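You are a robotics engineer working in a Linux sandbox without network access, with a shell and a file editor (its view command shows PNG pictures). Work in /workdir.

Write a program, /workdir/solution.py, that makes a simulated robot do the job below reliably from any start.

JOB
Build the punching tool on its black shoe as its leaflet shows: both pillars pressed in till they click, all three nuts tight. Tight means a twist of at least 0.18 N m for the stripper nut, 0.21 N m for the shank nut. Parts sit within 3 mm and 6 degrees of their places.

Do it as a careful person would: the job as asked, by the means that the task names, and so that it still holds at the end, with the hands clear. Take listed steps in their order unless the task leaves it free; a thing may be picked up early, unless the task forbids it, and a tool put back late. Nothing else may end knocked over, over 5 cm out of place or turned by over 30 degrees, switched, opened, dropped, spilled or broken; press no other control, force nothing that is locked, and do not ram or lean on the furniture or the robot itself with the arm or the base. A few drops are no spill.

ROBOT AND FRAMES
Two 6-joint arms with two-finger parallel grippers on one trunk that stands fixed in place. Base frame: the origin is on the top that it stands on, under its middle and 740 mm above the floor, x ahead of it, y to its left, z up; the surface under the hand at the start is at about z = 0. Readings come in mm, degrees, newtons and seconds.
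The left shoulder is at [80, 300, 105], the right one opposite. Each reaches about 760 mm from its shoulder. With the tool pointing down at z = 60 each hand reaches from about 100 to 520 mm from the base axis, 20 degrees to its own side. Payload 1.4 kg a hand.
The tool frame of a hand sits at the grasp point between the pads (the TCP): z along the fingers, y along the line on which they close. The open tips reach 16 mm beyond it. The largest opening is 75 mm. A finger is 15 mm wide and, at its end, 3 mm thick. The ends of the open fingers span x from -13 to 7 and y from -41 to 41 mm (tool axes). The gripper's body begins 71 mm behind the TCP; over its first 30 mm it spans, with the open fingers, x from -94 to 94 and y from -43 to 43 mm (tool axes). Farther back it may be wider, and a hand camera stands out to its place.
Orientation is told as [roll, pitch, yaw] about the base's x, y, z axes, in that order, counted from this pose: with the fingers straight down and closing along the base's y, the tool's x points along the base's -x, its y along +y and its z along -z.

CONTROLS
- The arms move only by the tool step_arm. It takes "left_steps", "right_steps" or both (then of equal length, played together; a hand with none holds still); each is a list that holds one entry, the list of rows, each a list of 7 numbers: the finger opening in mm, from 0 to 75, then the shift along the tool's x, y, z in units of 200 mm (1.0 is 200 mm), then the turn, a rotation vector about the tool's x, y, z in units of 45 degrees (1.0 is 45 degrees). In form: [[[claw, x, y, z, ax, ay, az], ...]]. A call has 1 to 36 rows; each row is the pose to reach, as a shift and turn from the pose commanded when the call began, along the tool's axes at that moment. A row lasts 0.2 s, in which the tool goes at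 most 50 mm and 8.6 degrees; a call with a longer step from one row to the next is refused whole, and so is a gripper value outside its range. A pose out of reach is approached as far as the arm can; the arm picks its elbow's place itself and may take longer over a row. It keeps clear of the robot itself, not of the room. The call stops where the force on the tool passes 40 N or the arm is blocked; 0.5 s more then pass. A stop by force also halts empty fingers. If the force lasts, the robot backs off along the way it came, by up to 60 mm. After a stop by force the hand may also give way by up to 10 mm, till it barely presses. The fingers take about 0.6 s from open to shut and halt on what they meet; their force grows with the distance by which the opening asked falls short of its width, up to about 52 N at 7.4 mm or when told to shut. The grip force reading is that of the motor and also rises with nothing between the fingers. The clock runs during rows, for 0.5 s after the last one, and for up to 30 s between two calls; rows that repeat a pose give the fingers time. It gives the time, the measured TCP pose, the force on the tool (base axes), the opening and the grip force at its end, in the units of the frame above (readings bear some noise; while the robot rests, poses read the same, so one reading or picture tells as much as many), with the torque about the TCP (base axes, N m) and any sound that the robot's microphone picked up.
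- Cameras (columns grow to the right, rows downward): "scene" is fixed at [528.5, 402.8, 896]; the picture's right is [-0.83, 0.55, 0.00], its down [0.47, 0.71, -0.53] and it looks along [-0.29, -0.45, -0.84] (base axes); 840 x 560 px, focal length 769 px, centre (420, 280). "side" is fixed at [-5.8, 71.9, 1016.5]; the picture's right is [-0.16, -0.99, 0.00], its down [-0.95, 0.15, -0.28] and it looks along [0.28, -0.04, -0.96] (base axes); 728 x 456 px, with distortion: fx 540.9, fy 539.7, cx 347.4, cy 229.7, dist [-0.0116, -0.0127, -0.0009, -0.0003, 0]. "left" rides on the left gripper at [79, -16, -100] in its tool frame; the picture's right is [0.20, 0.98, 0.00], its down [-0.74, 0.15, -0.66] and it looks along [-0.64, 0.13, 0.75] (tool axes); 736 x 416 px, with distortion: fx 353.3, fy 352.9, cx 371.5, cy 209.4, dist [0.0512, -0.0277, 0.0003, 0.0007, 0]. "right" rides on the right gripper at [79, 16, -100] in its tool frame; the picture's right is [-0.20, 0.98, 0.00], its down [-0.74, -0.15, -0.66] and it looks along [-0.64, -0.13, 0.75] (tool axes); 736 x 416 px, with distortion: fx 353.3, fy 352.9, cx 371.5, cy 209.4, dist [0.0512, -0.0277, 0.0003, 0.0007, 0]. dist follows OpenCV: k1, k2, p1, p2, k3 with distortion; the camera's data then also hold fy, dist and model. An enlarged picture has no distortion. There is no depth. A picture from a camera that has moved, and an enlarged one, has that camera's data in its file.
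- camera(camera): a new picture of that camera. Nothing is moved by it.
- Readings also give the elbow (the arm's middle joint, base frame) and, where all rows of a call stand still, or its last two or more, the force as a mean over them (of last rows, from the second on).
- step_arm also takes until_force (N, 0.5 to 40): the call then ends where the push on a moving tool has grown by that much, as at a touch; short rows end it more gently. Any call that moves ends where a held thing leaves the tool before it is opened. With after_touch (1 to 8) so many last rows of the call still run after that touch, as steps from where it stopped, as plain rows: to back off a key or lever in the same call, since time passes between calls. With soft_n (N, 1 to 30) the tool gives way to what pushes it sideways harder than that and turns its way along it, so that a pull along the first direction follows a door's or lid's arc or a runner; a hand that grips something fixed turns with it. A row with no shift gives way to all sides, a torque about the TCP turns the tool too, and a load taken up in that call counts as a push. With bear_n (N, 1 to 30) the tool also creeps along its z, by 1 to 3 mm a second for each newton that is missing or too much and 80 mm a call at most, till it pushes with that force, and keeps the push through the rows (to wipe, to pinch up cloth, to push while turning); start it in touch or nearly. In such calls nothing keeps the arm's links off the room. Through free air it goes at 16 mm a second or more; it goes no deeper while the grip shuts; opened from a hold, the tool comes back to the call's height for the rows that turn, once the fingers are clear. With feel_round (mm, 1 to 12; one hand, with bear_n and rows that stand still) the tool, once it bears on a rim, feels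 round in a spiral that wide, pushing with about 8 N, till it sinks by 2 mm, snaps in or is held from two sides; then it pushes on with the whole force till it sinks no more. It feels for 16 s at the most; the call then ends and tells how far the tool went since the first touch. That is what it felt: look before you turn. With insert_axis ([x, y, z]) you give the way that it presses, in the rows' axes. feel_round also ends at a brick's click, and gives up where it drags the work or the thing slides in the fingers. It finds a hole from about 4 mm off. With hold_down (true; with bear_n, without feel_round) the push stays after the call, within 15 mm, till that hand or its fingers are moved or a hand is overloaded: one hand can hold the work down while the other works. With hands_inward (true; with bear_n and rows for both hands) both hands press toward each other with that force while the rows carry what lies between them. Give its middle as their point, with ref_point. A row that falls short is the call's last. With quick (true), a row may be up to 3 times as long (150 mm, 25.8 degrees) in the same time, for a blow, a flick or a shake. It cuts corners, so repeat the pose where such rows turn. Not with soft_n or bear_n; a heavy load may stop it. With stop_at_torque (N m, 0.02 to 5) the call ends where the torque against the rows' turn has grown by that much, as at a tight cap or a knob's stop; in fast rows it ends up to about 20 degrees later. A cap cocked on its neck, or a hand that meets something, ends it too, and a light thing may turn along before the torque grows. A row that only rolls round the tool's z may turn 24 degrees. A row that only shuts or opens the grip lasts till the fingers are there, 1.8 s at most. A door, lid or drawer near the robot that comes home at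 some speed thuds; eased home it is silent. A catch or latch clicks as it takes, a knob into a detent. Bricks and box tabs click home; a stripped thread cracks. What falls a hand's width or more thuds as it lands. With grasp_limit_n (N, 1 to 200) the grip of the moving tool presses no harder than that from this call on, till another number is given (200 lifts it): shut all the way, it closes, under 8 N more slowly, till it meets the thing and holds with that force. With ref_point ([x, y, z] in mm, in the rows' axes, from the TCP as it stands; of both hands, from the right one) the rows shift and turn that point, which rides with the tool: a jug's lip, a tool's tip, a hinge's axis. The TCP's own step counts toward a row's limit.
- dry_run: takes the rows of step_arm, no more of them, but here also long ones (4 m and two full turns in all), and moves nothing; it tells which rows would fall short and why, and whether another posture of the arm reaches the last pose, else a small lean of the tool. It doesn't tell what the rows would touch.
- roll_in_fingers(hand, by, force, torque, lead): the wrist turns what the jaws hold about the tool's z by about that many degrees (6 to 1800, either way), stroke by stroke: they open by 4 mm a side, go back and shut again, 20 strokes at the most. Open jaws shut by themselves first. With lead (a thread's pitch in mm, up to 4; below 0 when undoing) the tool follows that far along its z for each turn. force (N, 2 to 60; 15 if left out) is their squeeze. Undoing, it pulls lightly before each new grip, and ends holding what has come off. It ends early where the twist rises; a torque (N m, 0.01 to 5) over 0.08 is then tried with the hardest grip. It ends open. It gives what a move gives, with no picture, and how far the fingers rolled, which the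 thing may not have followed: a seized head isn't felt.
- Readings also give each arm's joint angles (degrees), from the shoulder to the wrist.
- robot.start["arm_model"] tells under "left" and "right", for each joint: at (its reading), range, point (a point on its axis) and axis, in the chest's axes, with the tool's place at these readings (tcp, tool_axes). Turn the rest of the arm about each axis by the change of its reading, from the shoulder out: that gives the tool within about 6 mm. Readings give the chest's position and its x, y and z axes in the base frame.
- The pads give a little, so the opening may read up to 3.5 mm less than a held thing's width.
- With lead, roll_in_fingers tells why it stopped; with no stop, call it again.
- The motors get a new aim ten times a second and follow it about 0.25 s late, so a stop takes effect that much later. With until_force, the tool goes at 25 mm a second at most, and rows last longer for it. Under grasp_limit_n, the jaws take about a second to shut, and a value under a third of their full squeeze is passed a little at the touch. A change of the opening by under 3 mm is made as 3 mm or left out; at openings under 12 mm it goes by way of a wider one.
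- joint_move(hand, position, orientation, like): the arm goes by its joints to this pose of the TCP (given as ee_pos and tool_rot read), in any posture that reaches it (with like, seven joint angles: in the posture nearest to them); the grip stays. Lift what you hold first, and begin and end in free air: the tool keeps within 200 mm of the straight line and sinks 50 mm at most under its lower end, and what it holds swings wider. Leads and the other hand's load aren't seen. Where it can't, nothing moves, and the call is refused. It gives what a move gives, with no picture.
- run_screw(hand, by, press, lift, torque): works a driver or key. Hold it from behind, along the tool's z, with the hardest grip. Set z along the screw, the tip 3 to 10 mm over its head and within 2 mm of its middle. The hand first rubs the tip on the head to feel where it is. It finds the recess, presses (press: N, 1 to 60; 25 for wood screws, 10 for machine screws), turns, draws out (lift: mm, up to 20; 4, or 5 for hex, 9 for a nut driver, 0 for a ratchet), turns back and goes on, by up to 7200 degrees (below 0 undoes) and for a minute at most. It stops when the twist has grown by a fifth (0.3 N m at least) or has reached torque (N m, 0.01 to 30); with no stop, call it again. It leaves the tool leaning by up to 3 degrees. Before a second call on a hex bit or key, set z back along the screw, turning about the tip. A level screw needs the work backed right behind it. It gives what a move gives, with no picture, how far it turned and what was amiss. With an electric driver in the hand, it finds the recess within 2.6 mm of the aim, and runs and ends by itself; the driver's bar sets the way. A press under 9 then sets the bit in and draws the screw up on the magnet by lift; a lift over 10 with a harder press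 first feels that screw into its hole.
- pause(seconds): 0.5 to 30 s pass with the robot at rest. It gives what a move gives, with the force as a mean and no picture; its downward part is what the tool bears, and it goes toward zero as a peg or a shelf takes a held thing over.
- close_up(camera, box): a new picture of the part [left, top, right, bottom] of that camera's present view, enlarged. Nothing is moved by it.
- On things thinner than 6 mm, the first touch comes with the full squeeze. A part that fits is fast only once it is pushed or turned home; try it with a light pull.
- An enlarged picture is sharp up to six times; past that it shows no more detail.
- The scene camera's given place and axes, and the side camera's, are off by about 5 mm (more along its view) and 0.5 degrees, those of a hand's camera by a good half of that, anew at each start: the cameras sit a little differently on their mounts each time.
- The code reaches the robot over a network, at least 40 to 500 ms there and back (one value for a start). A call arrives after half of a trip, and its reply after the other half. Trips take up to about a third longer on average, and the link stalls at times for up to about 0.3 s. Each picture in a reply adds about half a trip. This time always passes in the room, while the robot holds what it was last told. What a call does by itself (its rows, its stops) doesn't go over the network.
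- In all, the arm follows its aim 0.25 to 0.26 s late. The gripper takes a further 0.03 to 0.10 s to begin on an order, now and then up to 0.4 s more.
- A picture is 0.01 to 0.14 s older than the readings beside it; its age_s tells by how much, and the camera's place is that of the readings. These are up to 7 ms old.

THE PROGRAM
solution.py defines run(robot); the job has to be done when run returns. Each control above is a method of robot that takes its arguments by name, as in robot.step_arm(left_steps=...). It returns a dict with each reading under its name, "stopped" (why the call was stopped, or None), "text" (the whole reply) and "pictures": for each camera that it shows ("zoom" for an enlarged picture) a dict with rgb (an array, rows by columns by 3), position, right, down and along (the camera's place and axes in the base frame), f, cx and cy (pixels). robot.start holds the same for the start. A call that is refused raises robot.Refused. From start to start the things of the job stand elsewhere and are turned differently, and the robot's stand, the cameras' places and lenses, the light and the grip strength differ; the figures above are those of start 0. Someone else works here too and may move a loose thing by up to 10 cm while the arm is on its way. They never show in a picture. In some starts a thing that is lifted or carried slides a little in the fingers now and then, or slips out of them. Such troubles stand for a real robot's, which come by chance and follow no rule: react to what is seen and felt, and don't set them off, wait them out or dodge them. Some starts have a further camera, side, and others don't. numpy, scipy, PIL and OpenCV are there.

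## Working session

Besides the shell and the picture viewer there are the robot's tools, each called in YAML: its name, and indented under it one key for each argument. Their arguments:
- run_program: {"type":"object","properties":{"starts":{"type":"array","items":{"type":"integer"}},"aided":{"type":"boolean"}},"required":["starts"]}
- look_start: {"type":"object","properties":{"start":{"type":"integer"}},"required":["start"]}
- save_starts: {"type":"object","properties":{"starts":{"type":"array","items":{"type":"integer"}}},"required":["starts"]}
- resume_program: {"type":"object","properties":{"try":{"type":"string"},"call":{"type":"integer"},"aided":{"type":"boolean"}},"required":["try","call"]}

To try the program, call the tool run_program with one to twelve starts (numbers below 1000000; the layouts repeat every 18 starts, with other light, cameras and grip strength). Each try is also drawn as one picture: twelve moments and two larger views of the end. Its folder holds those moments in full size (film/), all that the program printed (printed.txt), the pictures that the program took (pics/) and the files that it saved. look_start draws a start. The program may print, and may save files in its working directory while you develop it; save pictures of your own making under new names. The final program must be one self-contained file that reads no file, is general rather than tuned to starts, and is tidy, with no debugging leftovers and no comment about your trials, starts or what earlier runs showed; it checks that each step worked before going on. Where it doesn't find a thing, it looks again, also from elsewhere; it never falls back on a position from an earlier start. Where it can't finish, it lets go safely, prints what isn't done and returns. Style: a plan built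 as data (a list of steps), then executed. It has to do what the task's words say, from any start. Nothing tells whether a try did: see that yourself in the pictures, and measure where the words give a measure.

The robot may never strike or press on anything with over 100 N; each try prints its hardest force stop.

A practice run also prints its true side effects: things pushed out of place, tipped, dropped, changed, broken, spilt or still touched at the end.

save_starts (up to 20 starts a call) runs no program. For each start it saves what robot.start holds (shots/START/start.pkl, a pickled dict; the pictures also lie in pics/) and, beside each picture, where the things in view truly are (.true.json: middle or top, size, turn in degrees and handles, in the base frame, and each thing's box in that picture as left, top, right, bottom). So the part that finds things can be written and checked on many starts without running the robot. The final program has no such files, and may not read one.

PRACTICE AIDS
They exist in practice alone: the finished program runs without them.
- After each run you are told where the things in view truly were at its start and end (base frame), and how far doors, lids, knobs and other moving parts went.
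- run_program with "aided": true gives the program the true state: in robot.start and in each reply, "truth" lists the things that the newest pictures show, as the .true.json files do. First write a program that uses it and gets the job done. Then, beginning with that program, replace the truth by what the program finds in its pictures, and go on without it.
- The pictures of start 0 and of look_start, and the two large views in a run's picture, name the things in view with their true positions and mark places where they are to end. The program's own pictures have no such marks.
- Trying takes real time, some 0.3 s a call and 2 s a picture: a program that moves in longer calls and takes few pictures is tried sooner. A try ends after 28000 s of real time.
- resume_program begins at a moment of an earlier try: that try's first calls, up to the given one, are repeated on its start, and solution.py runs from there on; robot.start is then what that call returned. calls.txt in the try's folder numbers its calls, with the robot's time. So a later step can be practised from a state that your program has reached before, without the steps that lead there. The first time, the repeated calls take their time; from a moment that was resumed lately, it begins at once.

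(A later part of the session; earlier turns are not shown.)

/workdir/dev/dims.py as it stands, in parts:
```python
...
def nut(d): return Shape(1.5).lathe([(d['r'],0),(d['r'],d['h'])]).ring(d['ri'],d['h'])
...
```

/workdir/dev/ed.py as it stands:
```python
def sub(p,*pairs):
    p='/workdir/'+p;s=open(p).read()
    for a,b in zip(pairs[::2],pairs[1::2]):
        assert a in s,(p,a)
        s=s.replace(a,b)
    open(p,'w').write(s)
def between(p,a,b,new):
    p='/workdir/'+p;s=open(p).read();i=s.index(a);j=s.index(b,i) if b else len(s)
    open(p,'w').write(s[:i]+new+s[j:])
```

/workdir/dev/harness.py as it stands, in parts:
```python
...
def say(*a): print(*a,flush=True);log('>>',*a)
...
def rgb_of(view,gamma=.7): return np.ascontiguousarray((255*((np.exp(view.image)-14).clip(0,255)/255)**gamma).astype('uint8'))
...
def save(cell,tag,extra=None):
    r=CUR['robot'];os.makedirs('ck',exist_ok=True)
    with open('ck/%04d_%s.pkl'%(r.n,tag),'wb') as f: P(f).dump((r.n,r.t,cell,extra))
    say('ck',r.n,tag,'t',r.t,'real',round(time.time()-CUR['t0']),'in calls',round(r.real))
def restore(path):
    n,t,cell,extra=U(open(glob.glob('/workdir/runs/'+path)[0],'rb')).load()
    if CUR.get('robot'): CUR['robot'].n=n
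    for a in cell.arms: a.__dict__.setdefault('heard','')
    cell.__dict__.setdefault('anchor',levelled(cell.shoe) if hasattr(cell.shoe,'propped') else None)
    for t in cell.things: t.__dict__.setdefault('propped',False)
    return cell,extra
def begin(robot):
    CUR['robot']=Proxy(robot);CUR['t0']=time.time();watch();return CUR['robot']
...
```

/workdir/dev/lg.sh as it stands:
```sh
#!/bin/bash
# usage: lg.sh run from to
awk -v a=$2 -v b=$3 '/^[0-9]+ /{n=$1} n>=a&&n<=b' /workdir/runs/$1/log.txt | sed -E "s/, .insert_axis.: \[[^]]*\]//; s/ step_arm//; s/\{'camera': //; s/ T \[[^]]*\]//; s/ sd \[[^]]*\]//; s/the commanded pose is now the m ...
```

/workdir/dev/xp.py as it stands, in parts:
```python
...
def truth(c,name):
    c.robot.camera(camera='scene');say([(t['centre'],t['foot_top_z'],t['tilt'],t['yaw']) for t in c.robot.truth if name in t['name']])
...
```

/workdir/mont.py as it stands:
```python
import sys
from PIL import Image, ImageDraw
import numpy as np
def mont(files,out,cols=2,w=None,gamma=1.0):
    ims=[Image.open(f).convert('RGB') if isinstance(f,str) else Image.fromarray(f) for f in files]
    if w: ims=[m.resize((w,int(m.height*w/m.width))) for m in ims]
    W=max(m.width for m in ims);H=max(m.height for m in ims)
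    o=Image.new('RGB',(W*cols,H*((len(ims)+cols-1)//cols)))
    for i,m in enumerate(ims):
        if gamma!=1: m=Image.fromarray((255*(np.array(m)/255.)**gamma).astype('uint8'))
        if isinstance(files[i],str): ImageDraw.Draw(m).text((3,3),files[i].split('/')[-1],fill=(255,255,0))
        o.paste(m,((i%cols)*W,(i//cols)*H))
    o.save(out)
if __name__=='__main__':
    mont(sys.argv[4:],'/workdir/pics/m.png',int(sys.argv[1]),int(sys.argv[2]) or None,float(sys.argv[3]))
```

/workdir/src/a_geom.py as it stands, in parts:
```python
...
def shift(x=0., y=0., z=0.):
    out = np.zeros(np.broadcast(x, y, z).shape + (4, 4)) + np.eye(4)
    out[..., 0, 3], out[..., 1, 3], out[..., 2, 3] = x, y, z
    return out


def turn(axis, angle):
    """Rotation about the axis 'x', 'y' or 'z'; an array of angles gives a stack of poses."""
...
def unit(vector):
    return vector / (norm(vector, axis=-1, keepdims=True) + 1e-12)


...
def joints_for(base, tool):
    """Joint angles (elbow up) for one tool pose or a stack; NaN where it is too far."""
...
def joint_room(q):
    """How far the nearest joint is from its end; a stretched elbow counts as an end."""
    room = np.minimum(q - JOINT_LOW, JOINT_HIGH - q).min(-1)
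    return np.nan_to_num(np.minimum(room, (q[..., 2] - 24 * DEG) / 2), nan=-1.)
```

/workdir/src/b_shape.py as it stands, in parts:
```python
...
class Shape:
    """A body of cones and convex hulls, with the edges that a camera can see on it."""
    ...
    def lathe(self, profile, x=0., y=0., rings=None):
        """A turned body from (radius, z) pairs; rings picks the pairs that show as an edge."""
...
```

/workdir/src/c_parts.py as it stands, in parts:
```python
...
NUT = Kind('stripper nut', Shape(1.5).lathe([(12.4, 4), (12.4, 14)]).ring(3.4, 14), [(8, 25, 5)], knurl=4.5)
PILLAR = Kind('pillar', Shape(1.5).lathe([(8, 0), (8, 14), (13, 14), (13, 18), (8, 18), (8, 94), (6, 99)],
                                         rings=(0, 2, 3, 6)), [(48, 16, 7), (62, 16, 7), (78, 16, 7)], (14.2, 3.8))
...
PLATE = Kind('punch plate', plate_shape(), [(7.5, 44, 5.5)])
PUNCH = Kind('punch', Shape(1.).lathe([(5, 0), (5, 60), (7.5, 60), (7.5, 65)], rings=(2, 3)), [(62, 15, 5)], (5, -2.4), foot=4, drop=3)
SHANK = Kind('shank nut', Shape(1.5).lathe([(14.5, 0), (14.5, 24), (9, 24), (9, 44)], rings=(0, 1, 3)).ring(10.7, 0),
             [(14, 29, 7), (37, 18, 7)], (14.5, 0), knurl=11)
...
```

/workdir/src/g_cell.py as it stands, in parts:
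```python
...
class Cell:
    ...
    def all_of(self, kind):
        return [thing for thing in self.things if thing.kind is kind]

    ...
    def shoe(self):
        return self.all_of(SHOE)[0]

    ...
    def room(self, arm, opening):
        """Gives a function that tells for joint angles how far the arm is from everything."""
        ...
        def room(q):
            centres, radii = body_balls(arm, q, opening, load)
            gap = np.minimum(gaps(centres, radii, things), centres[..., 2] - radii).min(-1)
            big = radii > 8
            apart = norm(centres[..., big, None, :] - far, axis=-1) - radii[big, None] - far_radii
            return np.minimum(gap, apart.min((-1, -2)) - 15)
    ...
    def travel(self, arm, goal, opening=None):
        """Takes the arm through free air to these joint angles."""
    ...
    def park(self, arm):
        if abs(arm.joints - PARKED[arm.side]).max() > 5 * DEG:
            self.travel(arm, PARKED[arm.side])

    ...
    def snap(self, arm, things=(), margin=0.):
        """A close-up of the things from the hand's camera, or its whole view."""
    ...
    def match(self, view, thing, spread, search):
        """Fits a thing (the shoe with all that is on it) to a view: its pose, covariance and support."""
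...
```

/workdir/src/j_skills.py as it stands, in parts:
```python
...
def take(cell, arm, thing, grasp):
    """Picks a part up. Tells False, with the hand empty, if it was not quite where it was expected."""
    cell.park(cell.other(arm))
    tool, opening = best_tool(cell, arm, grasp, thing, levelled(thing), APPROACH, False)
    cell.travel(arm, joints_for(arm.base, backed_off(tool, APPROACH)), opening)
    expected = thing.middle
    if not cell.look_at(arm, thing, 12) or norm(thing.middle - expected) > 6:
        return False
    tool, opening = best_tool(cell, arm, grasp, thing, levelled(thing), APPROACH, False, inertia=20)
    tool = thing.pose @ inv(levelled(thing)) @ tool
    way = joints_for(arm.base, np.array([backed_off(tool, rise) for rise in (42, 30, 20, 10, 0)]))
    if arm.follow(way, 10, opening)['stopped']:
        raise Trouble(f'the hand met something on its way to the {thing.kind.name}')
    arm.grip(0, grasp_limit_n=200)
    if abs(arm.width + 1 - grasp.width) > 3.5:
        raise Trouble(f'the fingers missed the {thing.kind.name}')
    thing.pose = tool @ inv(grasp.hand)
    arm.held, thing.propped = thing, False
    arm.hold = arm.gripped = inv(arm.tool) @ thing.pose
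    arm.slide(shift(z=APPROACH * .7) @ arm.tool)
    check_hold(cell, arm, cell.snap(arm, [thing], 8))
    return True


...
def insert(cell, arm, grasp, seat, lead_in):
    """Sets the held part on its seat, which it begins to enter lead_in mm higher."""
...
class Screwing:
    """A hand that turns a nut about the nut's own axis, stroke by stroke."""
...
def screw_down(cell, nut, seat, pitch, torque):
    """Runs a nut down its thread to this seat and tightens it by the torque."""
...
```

```bash
cd /workdir && dev/lg.sh 021_start0 323 360; cd runs/021_start0; python ../../mont.py 3 600 1 $(ls fits/*.jpg | sed -n '5,13p')
```

```text
323 right t 628.4 rows 17  [211.9, -351.3, 219.7] [2.7, -39.2, -23.0] F [-1.0, 0.0, 0.9] w 53.8 0.1  
324 left t 632.4 rows 16  [398.4, 165.6, 119.8] [-2.3, 39.0, 87.0] F [2.3, 1.1, 0.5] w 35.0 0.1  
325 close_up 'left', 'box': [280, 88, 457, 189]}
   fit [0.3  1.4  0.11] [-0.07  0.05 -0.  ] sup [(0.92, 79)]
326 left t 634.5 rows 5  [397.3, 149.3, 76.6] [-1.8, 39.2, 87.2] F [0.1, 0.2, 1.0] w 35.0 0.0  
327 left t 635.6 rows 1 {'grasp_limit_n': 200} [397.8, 149.1, 75.2] [-1.5, 39.3, 87.5] F [0.5, 0.5, 0.3] w 13.5 52.3  
328 left t 637.0 rows 3  [397.5, 150.9, 108.2] [-0.6, 39.2, 88.1] F [-0.2, -0.4, -1.2] w 13.5 51.9  
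329 close_up 'left', 'box': [295, 124, 450, 211]}
   fit [-0.26  0.48 -0.31] [0.04 0.08 0.12] sup [(0.98, 32)]
   fit [-2.38  0.27  3.9 ] [0.02 1.21 0.07] sup [(0.98, 28)]
330 left t 645.5 rows 36  [325.6, -17.7, 195.1] [20.2, 13.5, -129.6] F [-1.2, 3.7, -3.1] w 13.5 52.6  
331 left t 647.4 rows 6  [318.1, -53.8, 176.6] [0.7, 35.5, -165.8] F [-0.5, 5.3, -1.6] w 13.5 52.1  
332 close_up 'left', 'box': [175, 70, 526, 269]}
   fit [-0.42  0.36  0.05] [0.03 0.03 0.08] sup [(0.98, 32)]
   fit [-2.3   1.2   6.12] [0.11 2.73 0.28] sup [(1.0, 29)]
   fit [0.43 0.27 0.9 ] [-0.06 -0.04  0.1 ] sup [(0.99, 91), (0.0, 0), (0.0, 0), (0.0, 0), (0.32, 20), (0.97, 127), (1.0, 28), (0.77, 53), (0.97, 40), (0.0, 0)]
333 left t 649.1 rows 1  [320.6, -55.5, 173.2] [1.4, 35.6, -165.5] F [1.3, -4.5, 1.3] w 13.5 51.7  
334 close_up 'left', 'box': [168, 68, 524, 269]}
   fit [-0.27 -0.02  0.1 ] [-0.01  0.02 -0.01] sup [(0.95, 29)]
   fit [-2.3  1.2  6.1] [0.11 2.7  0.28] sup [(1.0, 29)]
   fit [0.73 0.41 1.39] [-0.1  -0.08  0.12] sup [(0.99, 91), (0.0, 0), (0.0, 0), (0.0, 0), (0.31, 23), (0.97, 126), (0.99, 28), (0.76, 54), (0.97, 39), (0.0, 0)]
335 left t 650.7 rows 1  [320.6, -55.8, 166.1] [1.2, 35.6, -165.6] F [0.9, -2.5, 2.1] w 13.5 52.0  
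336 left t 657.4 rows 30 {'bear_n': 4, 'grasp_limit_n': 200} [321.9, -56.1, 113.0] [2.0, 37.1, -165.2] F [-1.2, -1.2, 4.6] w 13.5 51.8  
337 left t 659.6 rows 7 {'bear_n': 6, 'grasp_limit_n': 14} [321.7, -56.1, 112.2] [2.0, 38.4, -165.3] F [-2.9, -1.1, 6.1] w 13.9 17.0  
338 left t 660.9 rows 1  [321.4, -58.3, 108.6] [3.1, 37.5, -164.6] F [0.4, 0.3, 1.6] w 23.8 0.2  
339 joint_move left t 661.9 rows 0  [320.6, -59.0, 109.5] [3.2, 37.4, -164.7] F [-0.5, 1.4, -0.4] w 23.8 0.1  
340 left t 663.6 rows 5  [301.8, -62.0, 151.6] [2.8, 37.4, -165.0] F [0.1, 0.3, -1.0] w 23.8 0.0  
341 camera 'scene'}
>> [([331.0, -50.0, 72.0], [39.0, 104.0], 0, 15.0)]
>> ck 341 punch t 663.6 real 89 in calls 87
342 camera 'scene'}
>> leg shank nut 5.3 left 70 True [332.8  -49.36  91.39] 0.5
343 left t 669.9 rows 21  [220.0, -88.2, 75.1] [-1.5, -21.3, -56.4] F [-0.5, 2.0, -1.3] w 38.0 0.1  
344 close_up 'left', 'box': [222, 41, 515, 207]}
   fit [ 4.02 -2.09  0.16] [ 0.15  0.11 -0.53] sup [(0.72, 187)]
345 left t 672.3 rows 6  [229.3, -98.5, 27.5] [-1.5, -21.3, -56.7] F [-0.8, -0.2, 2.3] w 38.0 0.1  
346 left t 673.5 rows 1 {'grasp_limit_n': 200} [229.2, -97.9, 27.7] [-1.5, -21.3, -56.7] F [0.2, -0.4, 2.9] w 18.2 51.6  
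347 left t 674.8 rows 3  [228.9, -94.1, 57.6] [-1.3, -19.9, -56.8] F [0.4, -0.2, -3.7] w 18.2 51.8  
348 close_up 'left', 'box': [231, 120, 492, 268]}
   fit [-1.89  0.46 -0.27] [-0.06 -0.36 -0.6 ] sup [(0.85, 43)]
   fit [ 0.76  0.   -3.86] [-0.03  2.17 -0.28] sup [(0.99, 47)]
349 left t 680.5 rows 22  [318.8, -52.8, 149.3] [-2.3, 67.4, -167.6] F [1.2, 4.2, -1.2] w 18.2 51.5  
350 close_up 'left', 'box': [110, 134, 559, 389]}
   fit [-1.99  0.47 -0.29] [-0.01 -0.16 -0.09] sup [(0.62, 44)]
   fit [-3.46  0.77  1.54] [ 0.02 -1.68  0.16] sup [(0.81, 46)]
   fit [0.03 0.82 1.72] [-0.01  0.05  0.28] sup [(0.89, 27), (0.0, 2), (0.0, 0), (0.0, 0), (0.0, 2), (0.8, 94), (0.0, 0), (0.93, 61), (0.0, 0), (1.0, 5), (0.73, 13)]
351 left t 682.1 rows 1  [317.7, -53.4, 146.6] [1.1, 68.8, -164.4] F [-0.5, 0.3, -0.5] w 18.2 51.9  
352 close_up 'left', 'box': [100, 135, 555, 392]}
   fit [-0.08  0.11  0.13] [-0.01  0.03 -0.12] sup [(0.82, 44)]
   fit [ 0.02  0.02 -0.15] [-0.   -0.23 -0.02] sup [(0.83, 44)]
   fit [-0.34  0.5   1.85] [-0.06  0.12  0.2 ] sup [(0.91, 31), (0.2, 4), (0.0, 0), (0.0, 0), (0.0, 3), (0.88, 97), (0.0, 0), (0.91, 69), (0.0, 0), (1.0, 5), (0.0, 3)]
353 left t 683.8 rows 1  [317.3, -52.8, 141.3] [1.4, 68.8, -164.4] F [0.3, -1.6, -0.7] w 18.2 52.4  
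354 left t 686.0 rows 7 {'bear_n': 4, 'grasp_limit_n': 200} [318.7, -53.6, 133.2] [3.3, 70.1, -162.4] F [-0.7, 0.0, 0.3] w 18.2 51.5  
355 left t 686.9 rows 1  [318.8, -53.1, 133.0] [2.6, 70.1, -162.9] F [0.1, 1.8, 0.6] w 28.1 0.0  
356 joint_move left t 687.8 rows 0  [318.7, -53.2, 133.3] [2.9, 70.1, -162.7] F [-0.1, 0.1, -0.6] w 28.1 0.1  
357 left t 689.6 rows 5  [290.7, -59.1, 164.2] [3.2, 70.2, -162.4] F [0.3, 2.7, -1.9] w 28.1 0.1  
358 camera 'scene'}
>> [([330.0, -50.0, 113.0], [91.0, 135.0], 0, -163.0)]
>> ck 358 nut t 689.6 real 122 in calls 118
```

View /workdir/pics/m.png

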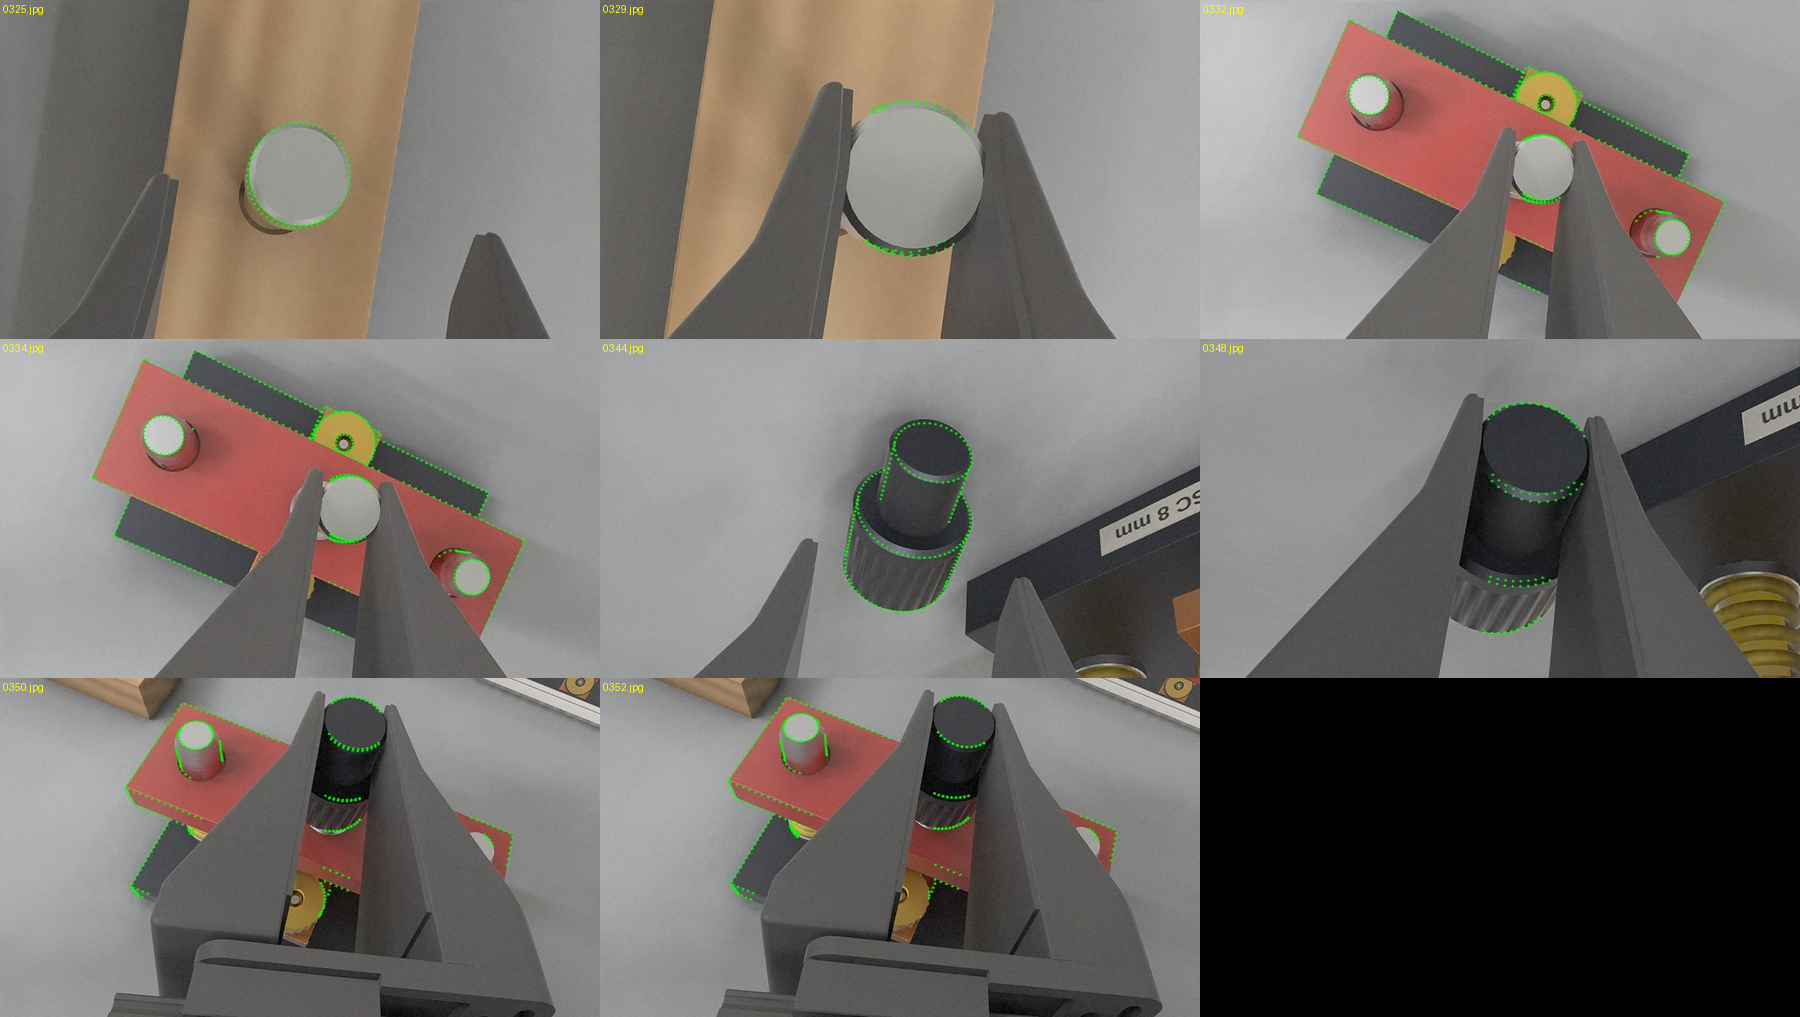

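```bash
cat > /workdir/solution.py <<'E'
import sys;sys.path.insert(0,'/workdir/dev')
from xp import *
def run(robot):
    robot=begin(robot);c,rec=restore('021_start0/ck/0341*.pkl')
    a=c.arms[0];t=c.all_of(PUNCH)[0];t.seat=shift(z=39);t.pose=c.shoe.pose@t.seat
    n=0
    for lo,hi in((-.3,-.1),(-.5,-.35)):
        target=c.shoe.pose[:3,3]+[0,0,75];best=None
        for k in range(20000):
            tool=turn('z',c.rng.uniform(-3.2,3.2))@turn('y',c.rng.uniform(-.9,0))@TOOL_DOWN
            s=(tool@a.mount)[:3,:3]@unit(np.array([0,-.35,1]))
            if not lo<s[2]<hi or abs(s[1])>.6: continue
            tool[:3,3]=target-s*230-tool[:3,:3]@a.mount[:3,3];q=joints_for(a.base,tool)
            if joint_room(q)>.05 and c.room(a,30)(q[None])[0]>15: best=q;break
        if best is None: say('none');continue
        c.travel(a,best);v=c.snap(a,[t],4);Image.fromarray(rgb_of(v)).save(f'v{n}.png');c.match(v,c.shoe,[2,2,1,.005,.005,.01],6);n+=1
E
```

```text
(no output)
```

resume_program:
  try: "021_start0"
  call: 341

```text
start 0: the program ran to its end; ended at 673 s after 4 calls; force stops 0; side effects: none; picture: runs/022_start0/film.png
truly, at the start (base frame, mm): die shoe middle [330.0, -50.0, 28.0], turned -90.0 degrees; die spring middle [231.0, -39.0, 22.0], turned -11.0 degrees; die spring middle [476.0, -7.0, 22.0], turned -32.0 degrees; round die middle [217.0, 118.0, 11.0], turned -98.0 degrees; stripper bar middle [277.0, -242.0, 5.0], turned -111.0 degrees; punch plate middle [112.0, -110.0, 13.0], turned 135.0 degrees; round punch middle [400.0, 145.0, 37.0], turned -90.0 degrees; guide pillar middle [443.0, 104.0, 11.0], turned -83.0 degrees; stripper nut middle [479.0, -284.0, 7.0], turned -78.0 degrees; guide pillar middle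 [442.0, -199.0, 11.0], turned 160.0 degrees; stripper nut middle [394.0, -292.0, 7.0], turned 89.0 degrees; shank nut middle [241.0, -105.0, 15.0], turned -55.0 degrees; round stone middle [384.0, 322.0, 10.0], turned -90.0 degrees; hexagon stone middle [386.0, 378.0, 9.0], turned -76.0 degrees; hexagon stone middle [278.0, 320.0, 9.0], turned -50.0 degrees; necklace leaflet middle [609.0, 540.0, 133.0], turned -90.0 degrees
truly, at the end (base frame, mm): die shoe middle [330.0, -50.0, 28.0], turned -90.0 degrees; die spring middle [330.0, 5.0, 46.0], turned -14.0 degrees; die spring middle [329.0, -105.0, 46.0], turned -30.0 degrees; stripper bar middle [330.0, -50.0, 39.0], turned -91.0 degrees; punch plate middle [330.0, -50.0, 81.0], turned 90.0 degrees; round punch middle [331.0, -50.0, 72.0], turned 15.0 degrees; guide pillar middle [330.0, 5.0, 55.0], turned 168.0 degrees; stripper nut middle [360.0, -50.0, 51.0], turned -55.0 degrees; guide pillar middle [330.0, -105.0, 55.0], turned -89.0 degrees; stripper nut middle [300.0, -50.0, 51.0], turned 73.0 degrees; shank nut middle [241.0, -105.0, 15.0], turned -55.0 degrees; punching tool leaflet middle [606.0, -51.0, 133.0], turned -90.0 degrees; hexagon stone middle [278.0, 320.0, 9.0], turned -50.0 degrees; round stone middle [384.0, 322.0, 10.0], turned -90.0 degrees; small round stone middle [332.0, 350.0, 9.0], turned -90.0 degrees
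```

```bash
cd /workdir/runs/022_start0; python ../../mont.py 2 0 1 v*.png fits/*.jpg
```

```text
(no output)
```

View /workdir/pics/m.png

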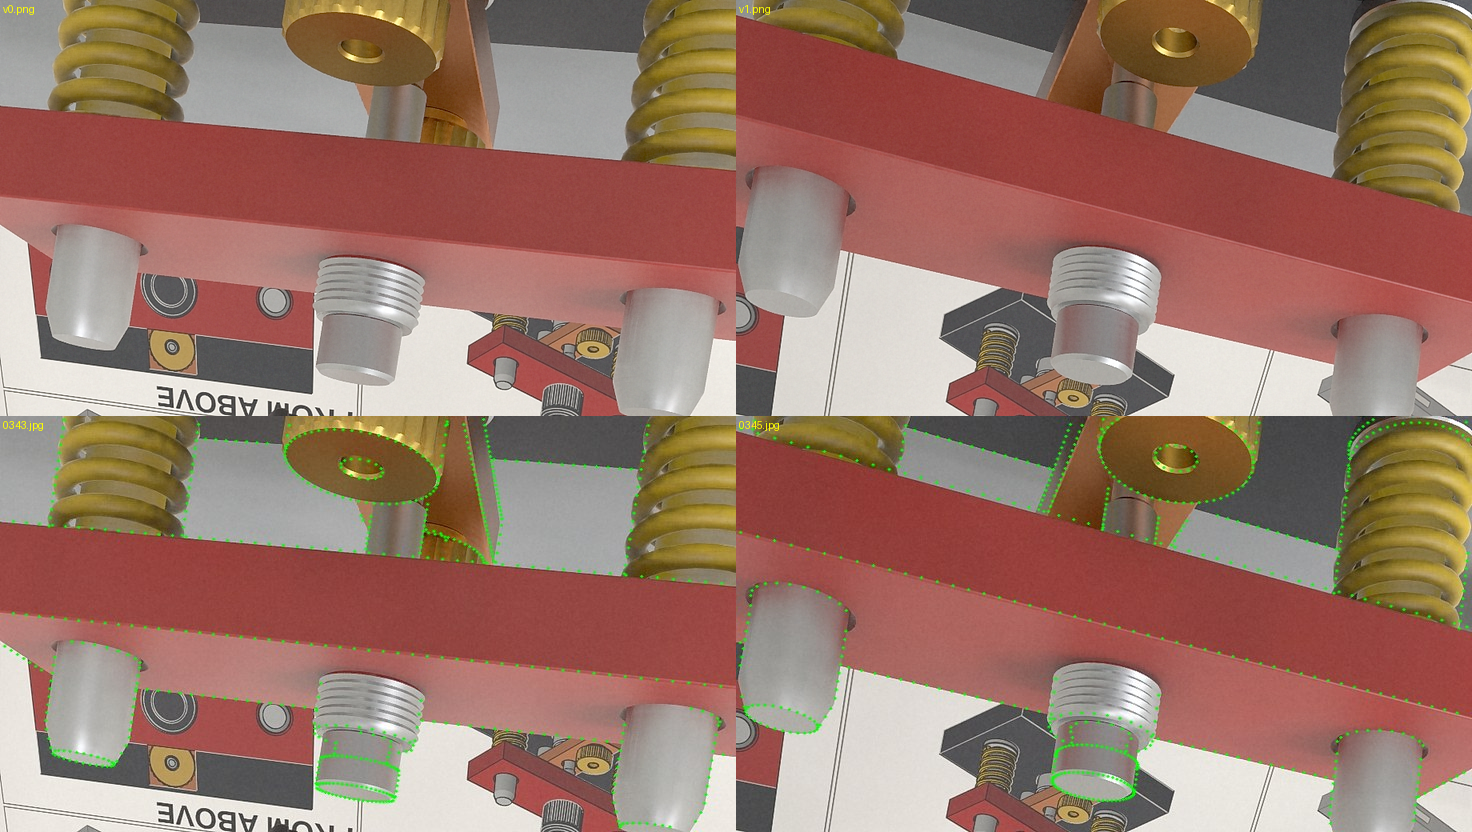

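```bash
cd /workdir/dev && python - <<'E'
from ed import *
sub('src/c_parts.py',"Shape(1.).lathe([(5, 0), (5, 60), (7.5, 60), (7.5, 65)], rings=(2, 3)), [(62, 15, 5)], (5, -2.4), foot=4, drop=3)",
"Shape(1.).lathe([(4, 0), (4, 11), (5, 11), (5, 55), (7.5, 55), (7.5, 64.3), (6.8, 65)],\n                                      rings=(4, 5, 6)), [(61, 15, 4.5)], (4, -3.6), foot=4, drop=2)",
"(8, 94), (6, 99)]","(8, 91), (6, 99)]")
sub('src/j_skills.py',"shift(z=APPROACH * .7)","shift(z=APPROACH - 8)")
E
cat > /workdir/solution.py <<'E'
import sys;sys.path.insert(0,'/workdir/dev')
from xp import *
def run(robot):
    robot=begin(robot);c,rec=restore('021_start0/ck/0358*.pkl')
    t=c.all_of(PUNCH)[0];t.seat=shift(z=39);t.pose=c.shoe.pose@t.seat
    t=c.all_of(SHANK)[0];t.seat=shift(z=91);t.pose=c.shoe.pose@t.seat
    r0=Screwing.run
    def r1(s):
        h=r0(s);say(s.arm.side,len(s.spins),h,s.nut.seat[2,3]);truth(c,'shank');return h
    Screwing.run=r1
    screw_down(c,t,shift(z=84),1.5,.21);truth(c,'shank');truth(c,'punch');save(c,'end')
    for a in c.arms:c.park(a)
E
cat dims.py | head -80
```

```text
from dbg import *
from scipy.optimize import least_squares
def shoe(d):
    s=Shape(2.5).block((-75,-45,0),(75,45,d['h'])).ring(d['rp'],d['h'])
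    for k in(-1,1):
        s.ring(d['rb'],d['h'],k*d['xb']).lathe([(d['rs'],d['h']),(d['rs'],d['zs']),(d['rt'],d['zs']),(d['rt'],53.5),(2,55)],0,k*d['ys'],rings=(1,4))
    return s
def bar(d):
    s=Shape().block((-13,-43,0),(13,43,10)).ring(d['rc'],10)
    for k in(-1,1): s.ring(d['r'],10,0,k*d['y'])
    return s
def plate(d):
    s=Shape(2.5).block((-75,-22,0),(75,22,d['h'])).lathe([(d['rb'],d['h']),(d['rb'],26)],rings=(1,)).ring(d['rc'],26)
    for k in(-1,1): s.ring(d['r'],d['h'],k*d['x'])
    return s
def die(d): return Shape(1.5).lathe([(d['r'],0),(d['r'],21),(d['r2'],22)],rings=(0,2)).ring(d['ri'],22)
def nut(d): return Shape(1.5).lathe([(d['r'],0),(d['r'],d['h'])]).ring(d['ri'],d['h'])
def spring(d): return Shape(1.5).lathe([(d['r'],2),(d['r'],d['h'])]).ring(d['ri'],d['h'])
def pillar(d): return Shape(1.5).lathe([(d['rf'],0),(d['rf'],d['z1']),(13,d['z1']),(13,d['z2']),(d['r'],d['z2']),(d['r'],d['z3']),(d['rt'],99)],rings=(0,2,3,6))
def shank(d): return Shape(1.5).lathe([(d['r'],0),(d['r'],d['z']),(d['rs'],d['z']),(d['rs'],44)],rings=(0,1,3)).ring(d['ri'],0)
def rack(d):
    s=Shape(2.5).block((-d['l'],-d['w'],0),(d['l'],d['w'],d['h'])).lathe([(d['rp'],d['h']),(d['rp'],d['zh']),(7.5,d['zh']),(7.5,69)],rings=(2,3))
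    for k in(-1,1): s.ring(d['r'],d['h'],k*d['x'])
    return s
M={'die shoe':(shoe,dict(h=20,rp=15,rb=9.5,xb=52,rs=7,zs=35,rt=3,ys=29)),'stripper bar':(bar,dict(rc=5,r=4,y=29)),'punch plate':(plate,dict(h=16,rb=9,rc=5.5,r=9,x=52)),'round die':(die,dict(r=13.5,r2=12.5,ri=4)),'stripper nut':(nut,dict(r=12.3,h=14,ri=3.3)),'die spring':(spring,dict(r=12.5,h=42,ri=8.3)),'guide pillar':(pillar,dict(rf=8,z1=12,z2=16,r=8,z3=93,rt=6)),'shank nut':(shank,dict(r=14.5,z=25,rs=9,ri=10)),'round punch':(rack,dict(l=70,w=20,h=30,rp=5,zh=63,r=9,x=45))}
s,o=pickle.load(open('../runs/005_start0/out.pkl','rb'))
ims=[]
for name,k in [('die shoe',0),('shank nut',0),('stripper bar',0),('stripper nut',1),('guide pillar',1),('punch plate',0),('round die',0),('round punch',0),('die spring',0)]:
    if len(sys.argv)>1 and name not in sys.argv[1:]: continue
    t=[t for t in s['truth'] if t['name']==name][k]
    P=shift(*t['centre'])@turn('z',t['yaw']*DEG)
    if t['tilt']: P=P@turn('x',t['tilt']*DEG)
    P=P@shift(z=-t['size'][2]/2)
    if name=='round punch':P[2,3]=0
    mk,d=M[name];d=dict(d);V=[View(e['c']['pictures']['zoom']) for e in o if e['what']==name]
    Ps=[]
    for v in V:
        best=None
        for flip in ([np.eye(4)] if not t['tilt'] else [shift(z=t['size'][2]/2)@turn('y',a*np.pi/2)@shift(z=-t['size'][2]/2) for a in range(4)]):
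            X=inv(v.pose)@P@flip
            sg=Sighting(v,mk(d),lambda x:X@nudge(x))
            x,_=fit([sg],np.zeros(6),[10,10,10,.06,.06,.06],search=25,reaches=(5,4,3,3,2,2,1.2))
            if best is None or sg.support>best[0]:best=(sg.support,X@nudge(x),flip)
        Ps.append(best[1]);print(round(best[0],2),step_of(best[2])[3:],end=' ')
    P0=[p.copy() for p in Ps];keys=list(d);d0=np.array([d[k] for k in keys],float)
    for reach in(3,2.5,2,2,1.5,1.5,1,1,.7,.7,.5):
        sh=mk(d);obs=[]
        for v,X in zip(V,Ps):
            p,a,n=v.outline(sh,X);px=v.project(a);m,c=v.find_edges(px,n,max(2,reach*v.f/a[:,2].mean()));obs.append((p,n,px+n*m[:,None],c,a[:,2]/v.f))
        # numeric derivative through nearest points of the perturbed shape
        from scipy.spatial import cKDTree
        J=[];r=[];w=[]
        for i,(v,X,(p,n,q,c,sz)) in enumerate(zip(V,Ps,obs)):
            px=v.project(carry(X,p));Ji=np.zeros((len(p),len(keys)+6*len(V)))
            for j,kk in enumerate(keys):
                p2,_=mk({**d,kk:d[kk]+1e-3}).edges(inv(X)[:3,3]);dd,ix=cKDTree(p2).query(p)
                Ji[:,j]=np.where(dd<.01,((v.project(carry(X,p2[ix]))-px)*n).sum(1)/1e-3,0)
            for j in range(6): Ji[:,len(keys)+6*i+j]=((v.project(carry(X@nudge(np.eye(6)[j]*1e-5),p))-px)*n).sum(1)/1e-5
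            J.append(Ji*sz[:,None]);r.append(((q-px)*n).sum(1)*sz);w.append(c)
        J=np.vstack(J);r=np.concatenate(r);w=np.concatenate(w);st=np.zeros(J.shape[1])
        pr=np.r_[np.ones(len(keys))*.3,np.tile([.02,.02,.02,300,300,300],len(V))]
        for it in range(4):
            ww=w/(1+((r-J@st)/(reach*.5))**2)**2
            st=np.linalg.solve(J.T@(ww[:,None]*J)+np.diag(pr),J.T@(ww*r))
        for j,kk in enumerate(keys): d[kk]+=st[j]
        Ps=[X@nudge(st[len(keys)+6*i:][:6]) for i,X in enumerate(Ps)]
    print('\n',name,{k:round(float(v),2) for k,v in d.items()})
    for v,X in zip(V,Ps):
        W=v.pose@X;print('    ',(W@[0,0,t['size'][2]/2,1])[:3]-t['centre'],np.degrees(step_of(W@inv(P))[3:]));ims.append(draw(rgb_of(v),v,mk(d),X))
mont(ims[:15],'../pics/m.png',3,640)
if len(ims)>15:mont(ims[15:],'../pics/m1.png',3,640)
```

resume_program:
  try: "021_start0"
  call: 358
  aided: true

```text
start 0: the program ran to its end; ended at 850 s after 99 calls; force stops 0; side effects: none; picture: runs/023_start0/film.png
truly, at the start (base frame, mm): die shoe middle [330.0, -50.0, 28.0], turned -90.0 degrees; die spring middle [231.0, -39.0, 22.0], turned -11.0 degrees; die spring middle [476.0, -7.0, 22.0], turned -32.0 degrees; round die middle [217.0, 118.0, 11.0], turned -98.0 degrees; stripper bar middle [277.0, -242.0, 5.0], turned -111.0 degrees; punch plate middle [112.0, -110.0, 13.0], turned 135.0 degrees; round punch middle [400.0, 145.0, 37.0], turned -90.0 degrees; guide pillar middle [443.0, 104.0, 11.0], turned -83.0 degrees; stripper nut middle [479.0, -284.0, 7.0], turned -78.0 degrees; guide pillar middle [442.0, -199.0, 11.0], turned 160.0 degrees; stripper nut middle [394.0, -292.0, 7.0], turned 89.0 degrees; shank nut middle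 [241.0, -105.0, 15.0], turned -55.0 degrees; round stone middle [384.0, 322.0, 10.0], turned -90.0 degrees; hexagon stone middle [386.0, 378.0, 9.0], turned -76.0 degrees; hexagon stone middle [278.0, 320.0, 9.0], turned -50.0 degrees; necklace leaflet middle [609.0, 540.0, 133.0], turned -90.0 degrees
truly, at the end (base frame, mm): die shoe middle [330.0, -50.0, 28.0], turned -90.0 degrees; die spring middle [329.0, 5.0, 46.0], turned -14.0 degrees; die spring middle [329.0, -105.0, 46.0], turned -30.0 degrees; stripper bar middle [330.0, -50.0, 39.0], turned -91.0 degrees; punch plate middle [330.0, -50.0, 81.0], turned 90.0 degrees; round punch middle [330.0, -50.0, 72.0], turned 13.0 degrees; guide pillar middle [330.0, 5.0, 55.0], turned 168.0 degrees; stripper nut middle [360.0, -50.0, 51.0], turned -55.0 degrees; guide pillar middle [330.0, -105.0, 55.0], turned -89.0 degrees; stripper nut middle [300.0, -50.0, 51.0], turned 73.0 degrees; shank nut middle [330.0, -50.0, 107.0], turned 173.0 degrees; square stone middle [280.0, 380.0, 9.0], turned -70.0 degrees; hexagon stone middle [278.0, 320.0, 9.0], turned -50.0 degrees; small round stone middle [332.0, 350.0, 9.0], turned -90.0 degrees; round stone middle [384.0, 322.0, 10.0], turned -90.0 degrees; hexagon stone middle [386.0, 378.0, 9.0], turned -76.0 degrees
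right 20 False 90.60416666666667
[([330.0, -50.0, 112.0], [90.0, 134.0], 0, 102.0)]
right 20 False 90.20833333333334
[([330.0, -50.0, 112.0], [90.0, 134.0], 0, 7.0)]
right 20 False 89.81250000000001
[([330.0, -50.0, 112.0], [90.0, 134.0], 0, -88.0)]
right 20 False 89.41666666666669
[([330.0, -50.0, 111.0], [89.0, 133.0], 0, 178.0)]
right 20 False 89.02083333333336
[([330.0, -50.0, 111.0], [89.0, 133.0], 0, 84.0)]
right 20 False 88.62500000000003
[([330.0, -50.0, 110.0], [88.0, 132.0], 0, -10.0)]
right 20 False 88.2291666666667
[([330.0, -50.0, 110.0], [88.0, 132.0], 0, -105.0)]
right 20 False 87.83333333333337
[([330.0, -50.0, 110.0], [88.0, 132.0], 0, 160.0)]
right 20 False 87.43750000000004
[([330.0, -50.0, 109.0], [87.0, 131.0], 0, 65.0)]
right 20 False 87.04166666666671
[([330.0, -50.0, 109.0], [87.0, 131.0], 0, -28.0)]
right 20 False 86.64583333333339
[([330.0, -50.0, 108.0], [86.0, 130.0], 0, -123.0)]
right 20 False 86.25000000000006
[([330.0, -50.0, 108.0], [86.0, 130.0], 0, 143.0)]
right 20 False 85.85416666666673
[([330.0, -50.0, 108.0], [86.0, 130.0], 0, 48.0)]
right 20 False 85.4583333333334
[([330.0, -50.0, 107.0], [85.0, 129.0], 0, -46.0)]
right 20 False 85.06250000000007
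[([330.0, -50.0, 107.0], [85.0, 129.0], 0, -141.0)]
right 20 True 85.06250000000007
[([330.0, -50.0, 107.0], [85.0, 129.0], 0, -167.0)]
[([330.0, -50.0, 107.0], [85.0, 129.0], 0, 173.0)]
[([330.0, -50.0, 81.0], [68.0, 94.0], 0, 90.0), ([330.0, -50.0, 72.0], [39.0, 104.0], 0, 13.0)]
ck 456 end t 842.8 real 421 in calls 420
```

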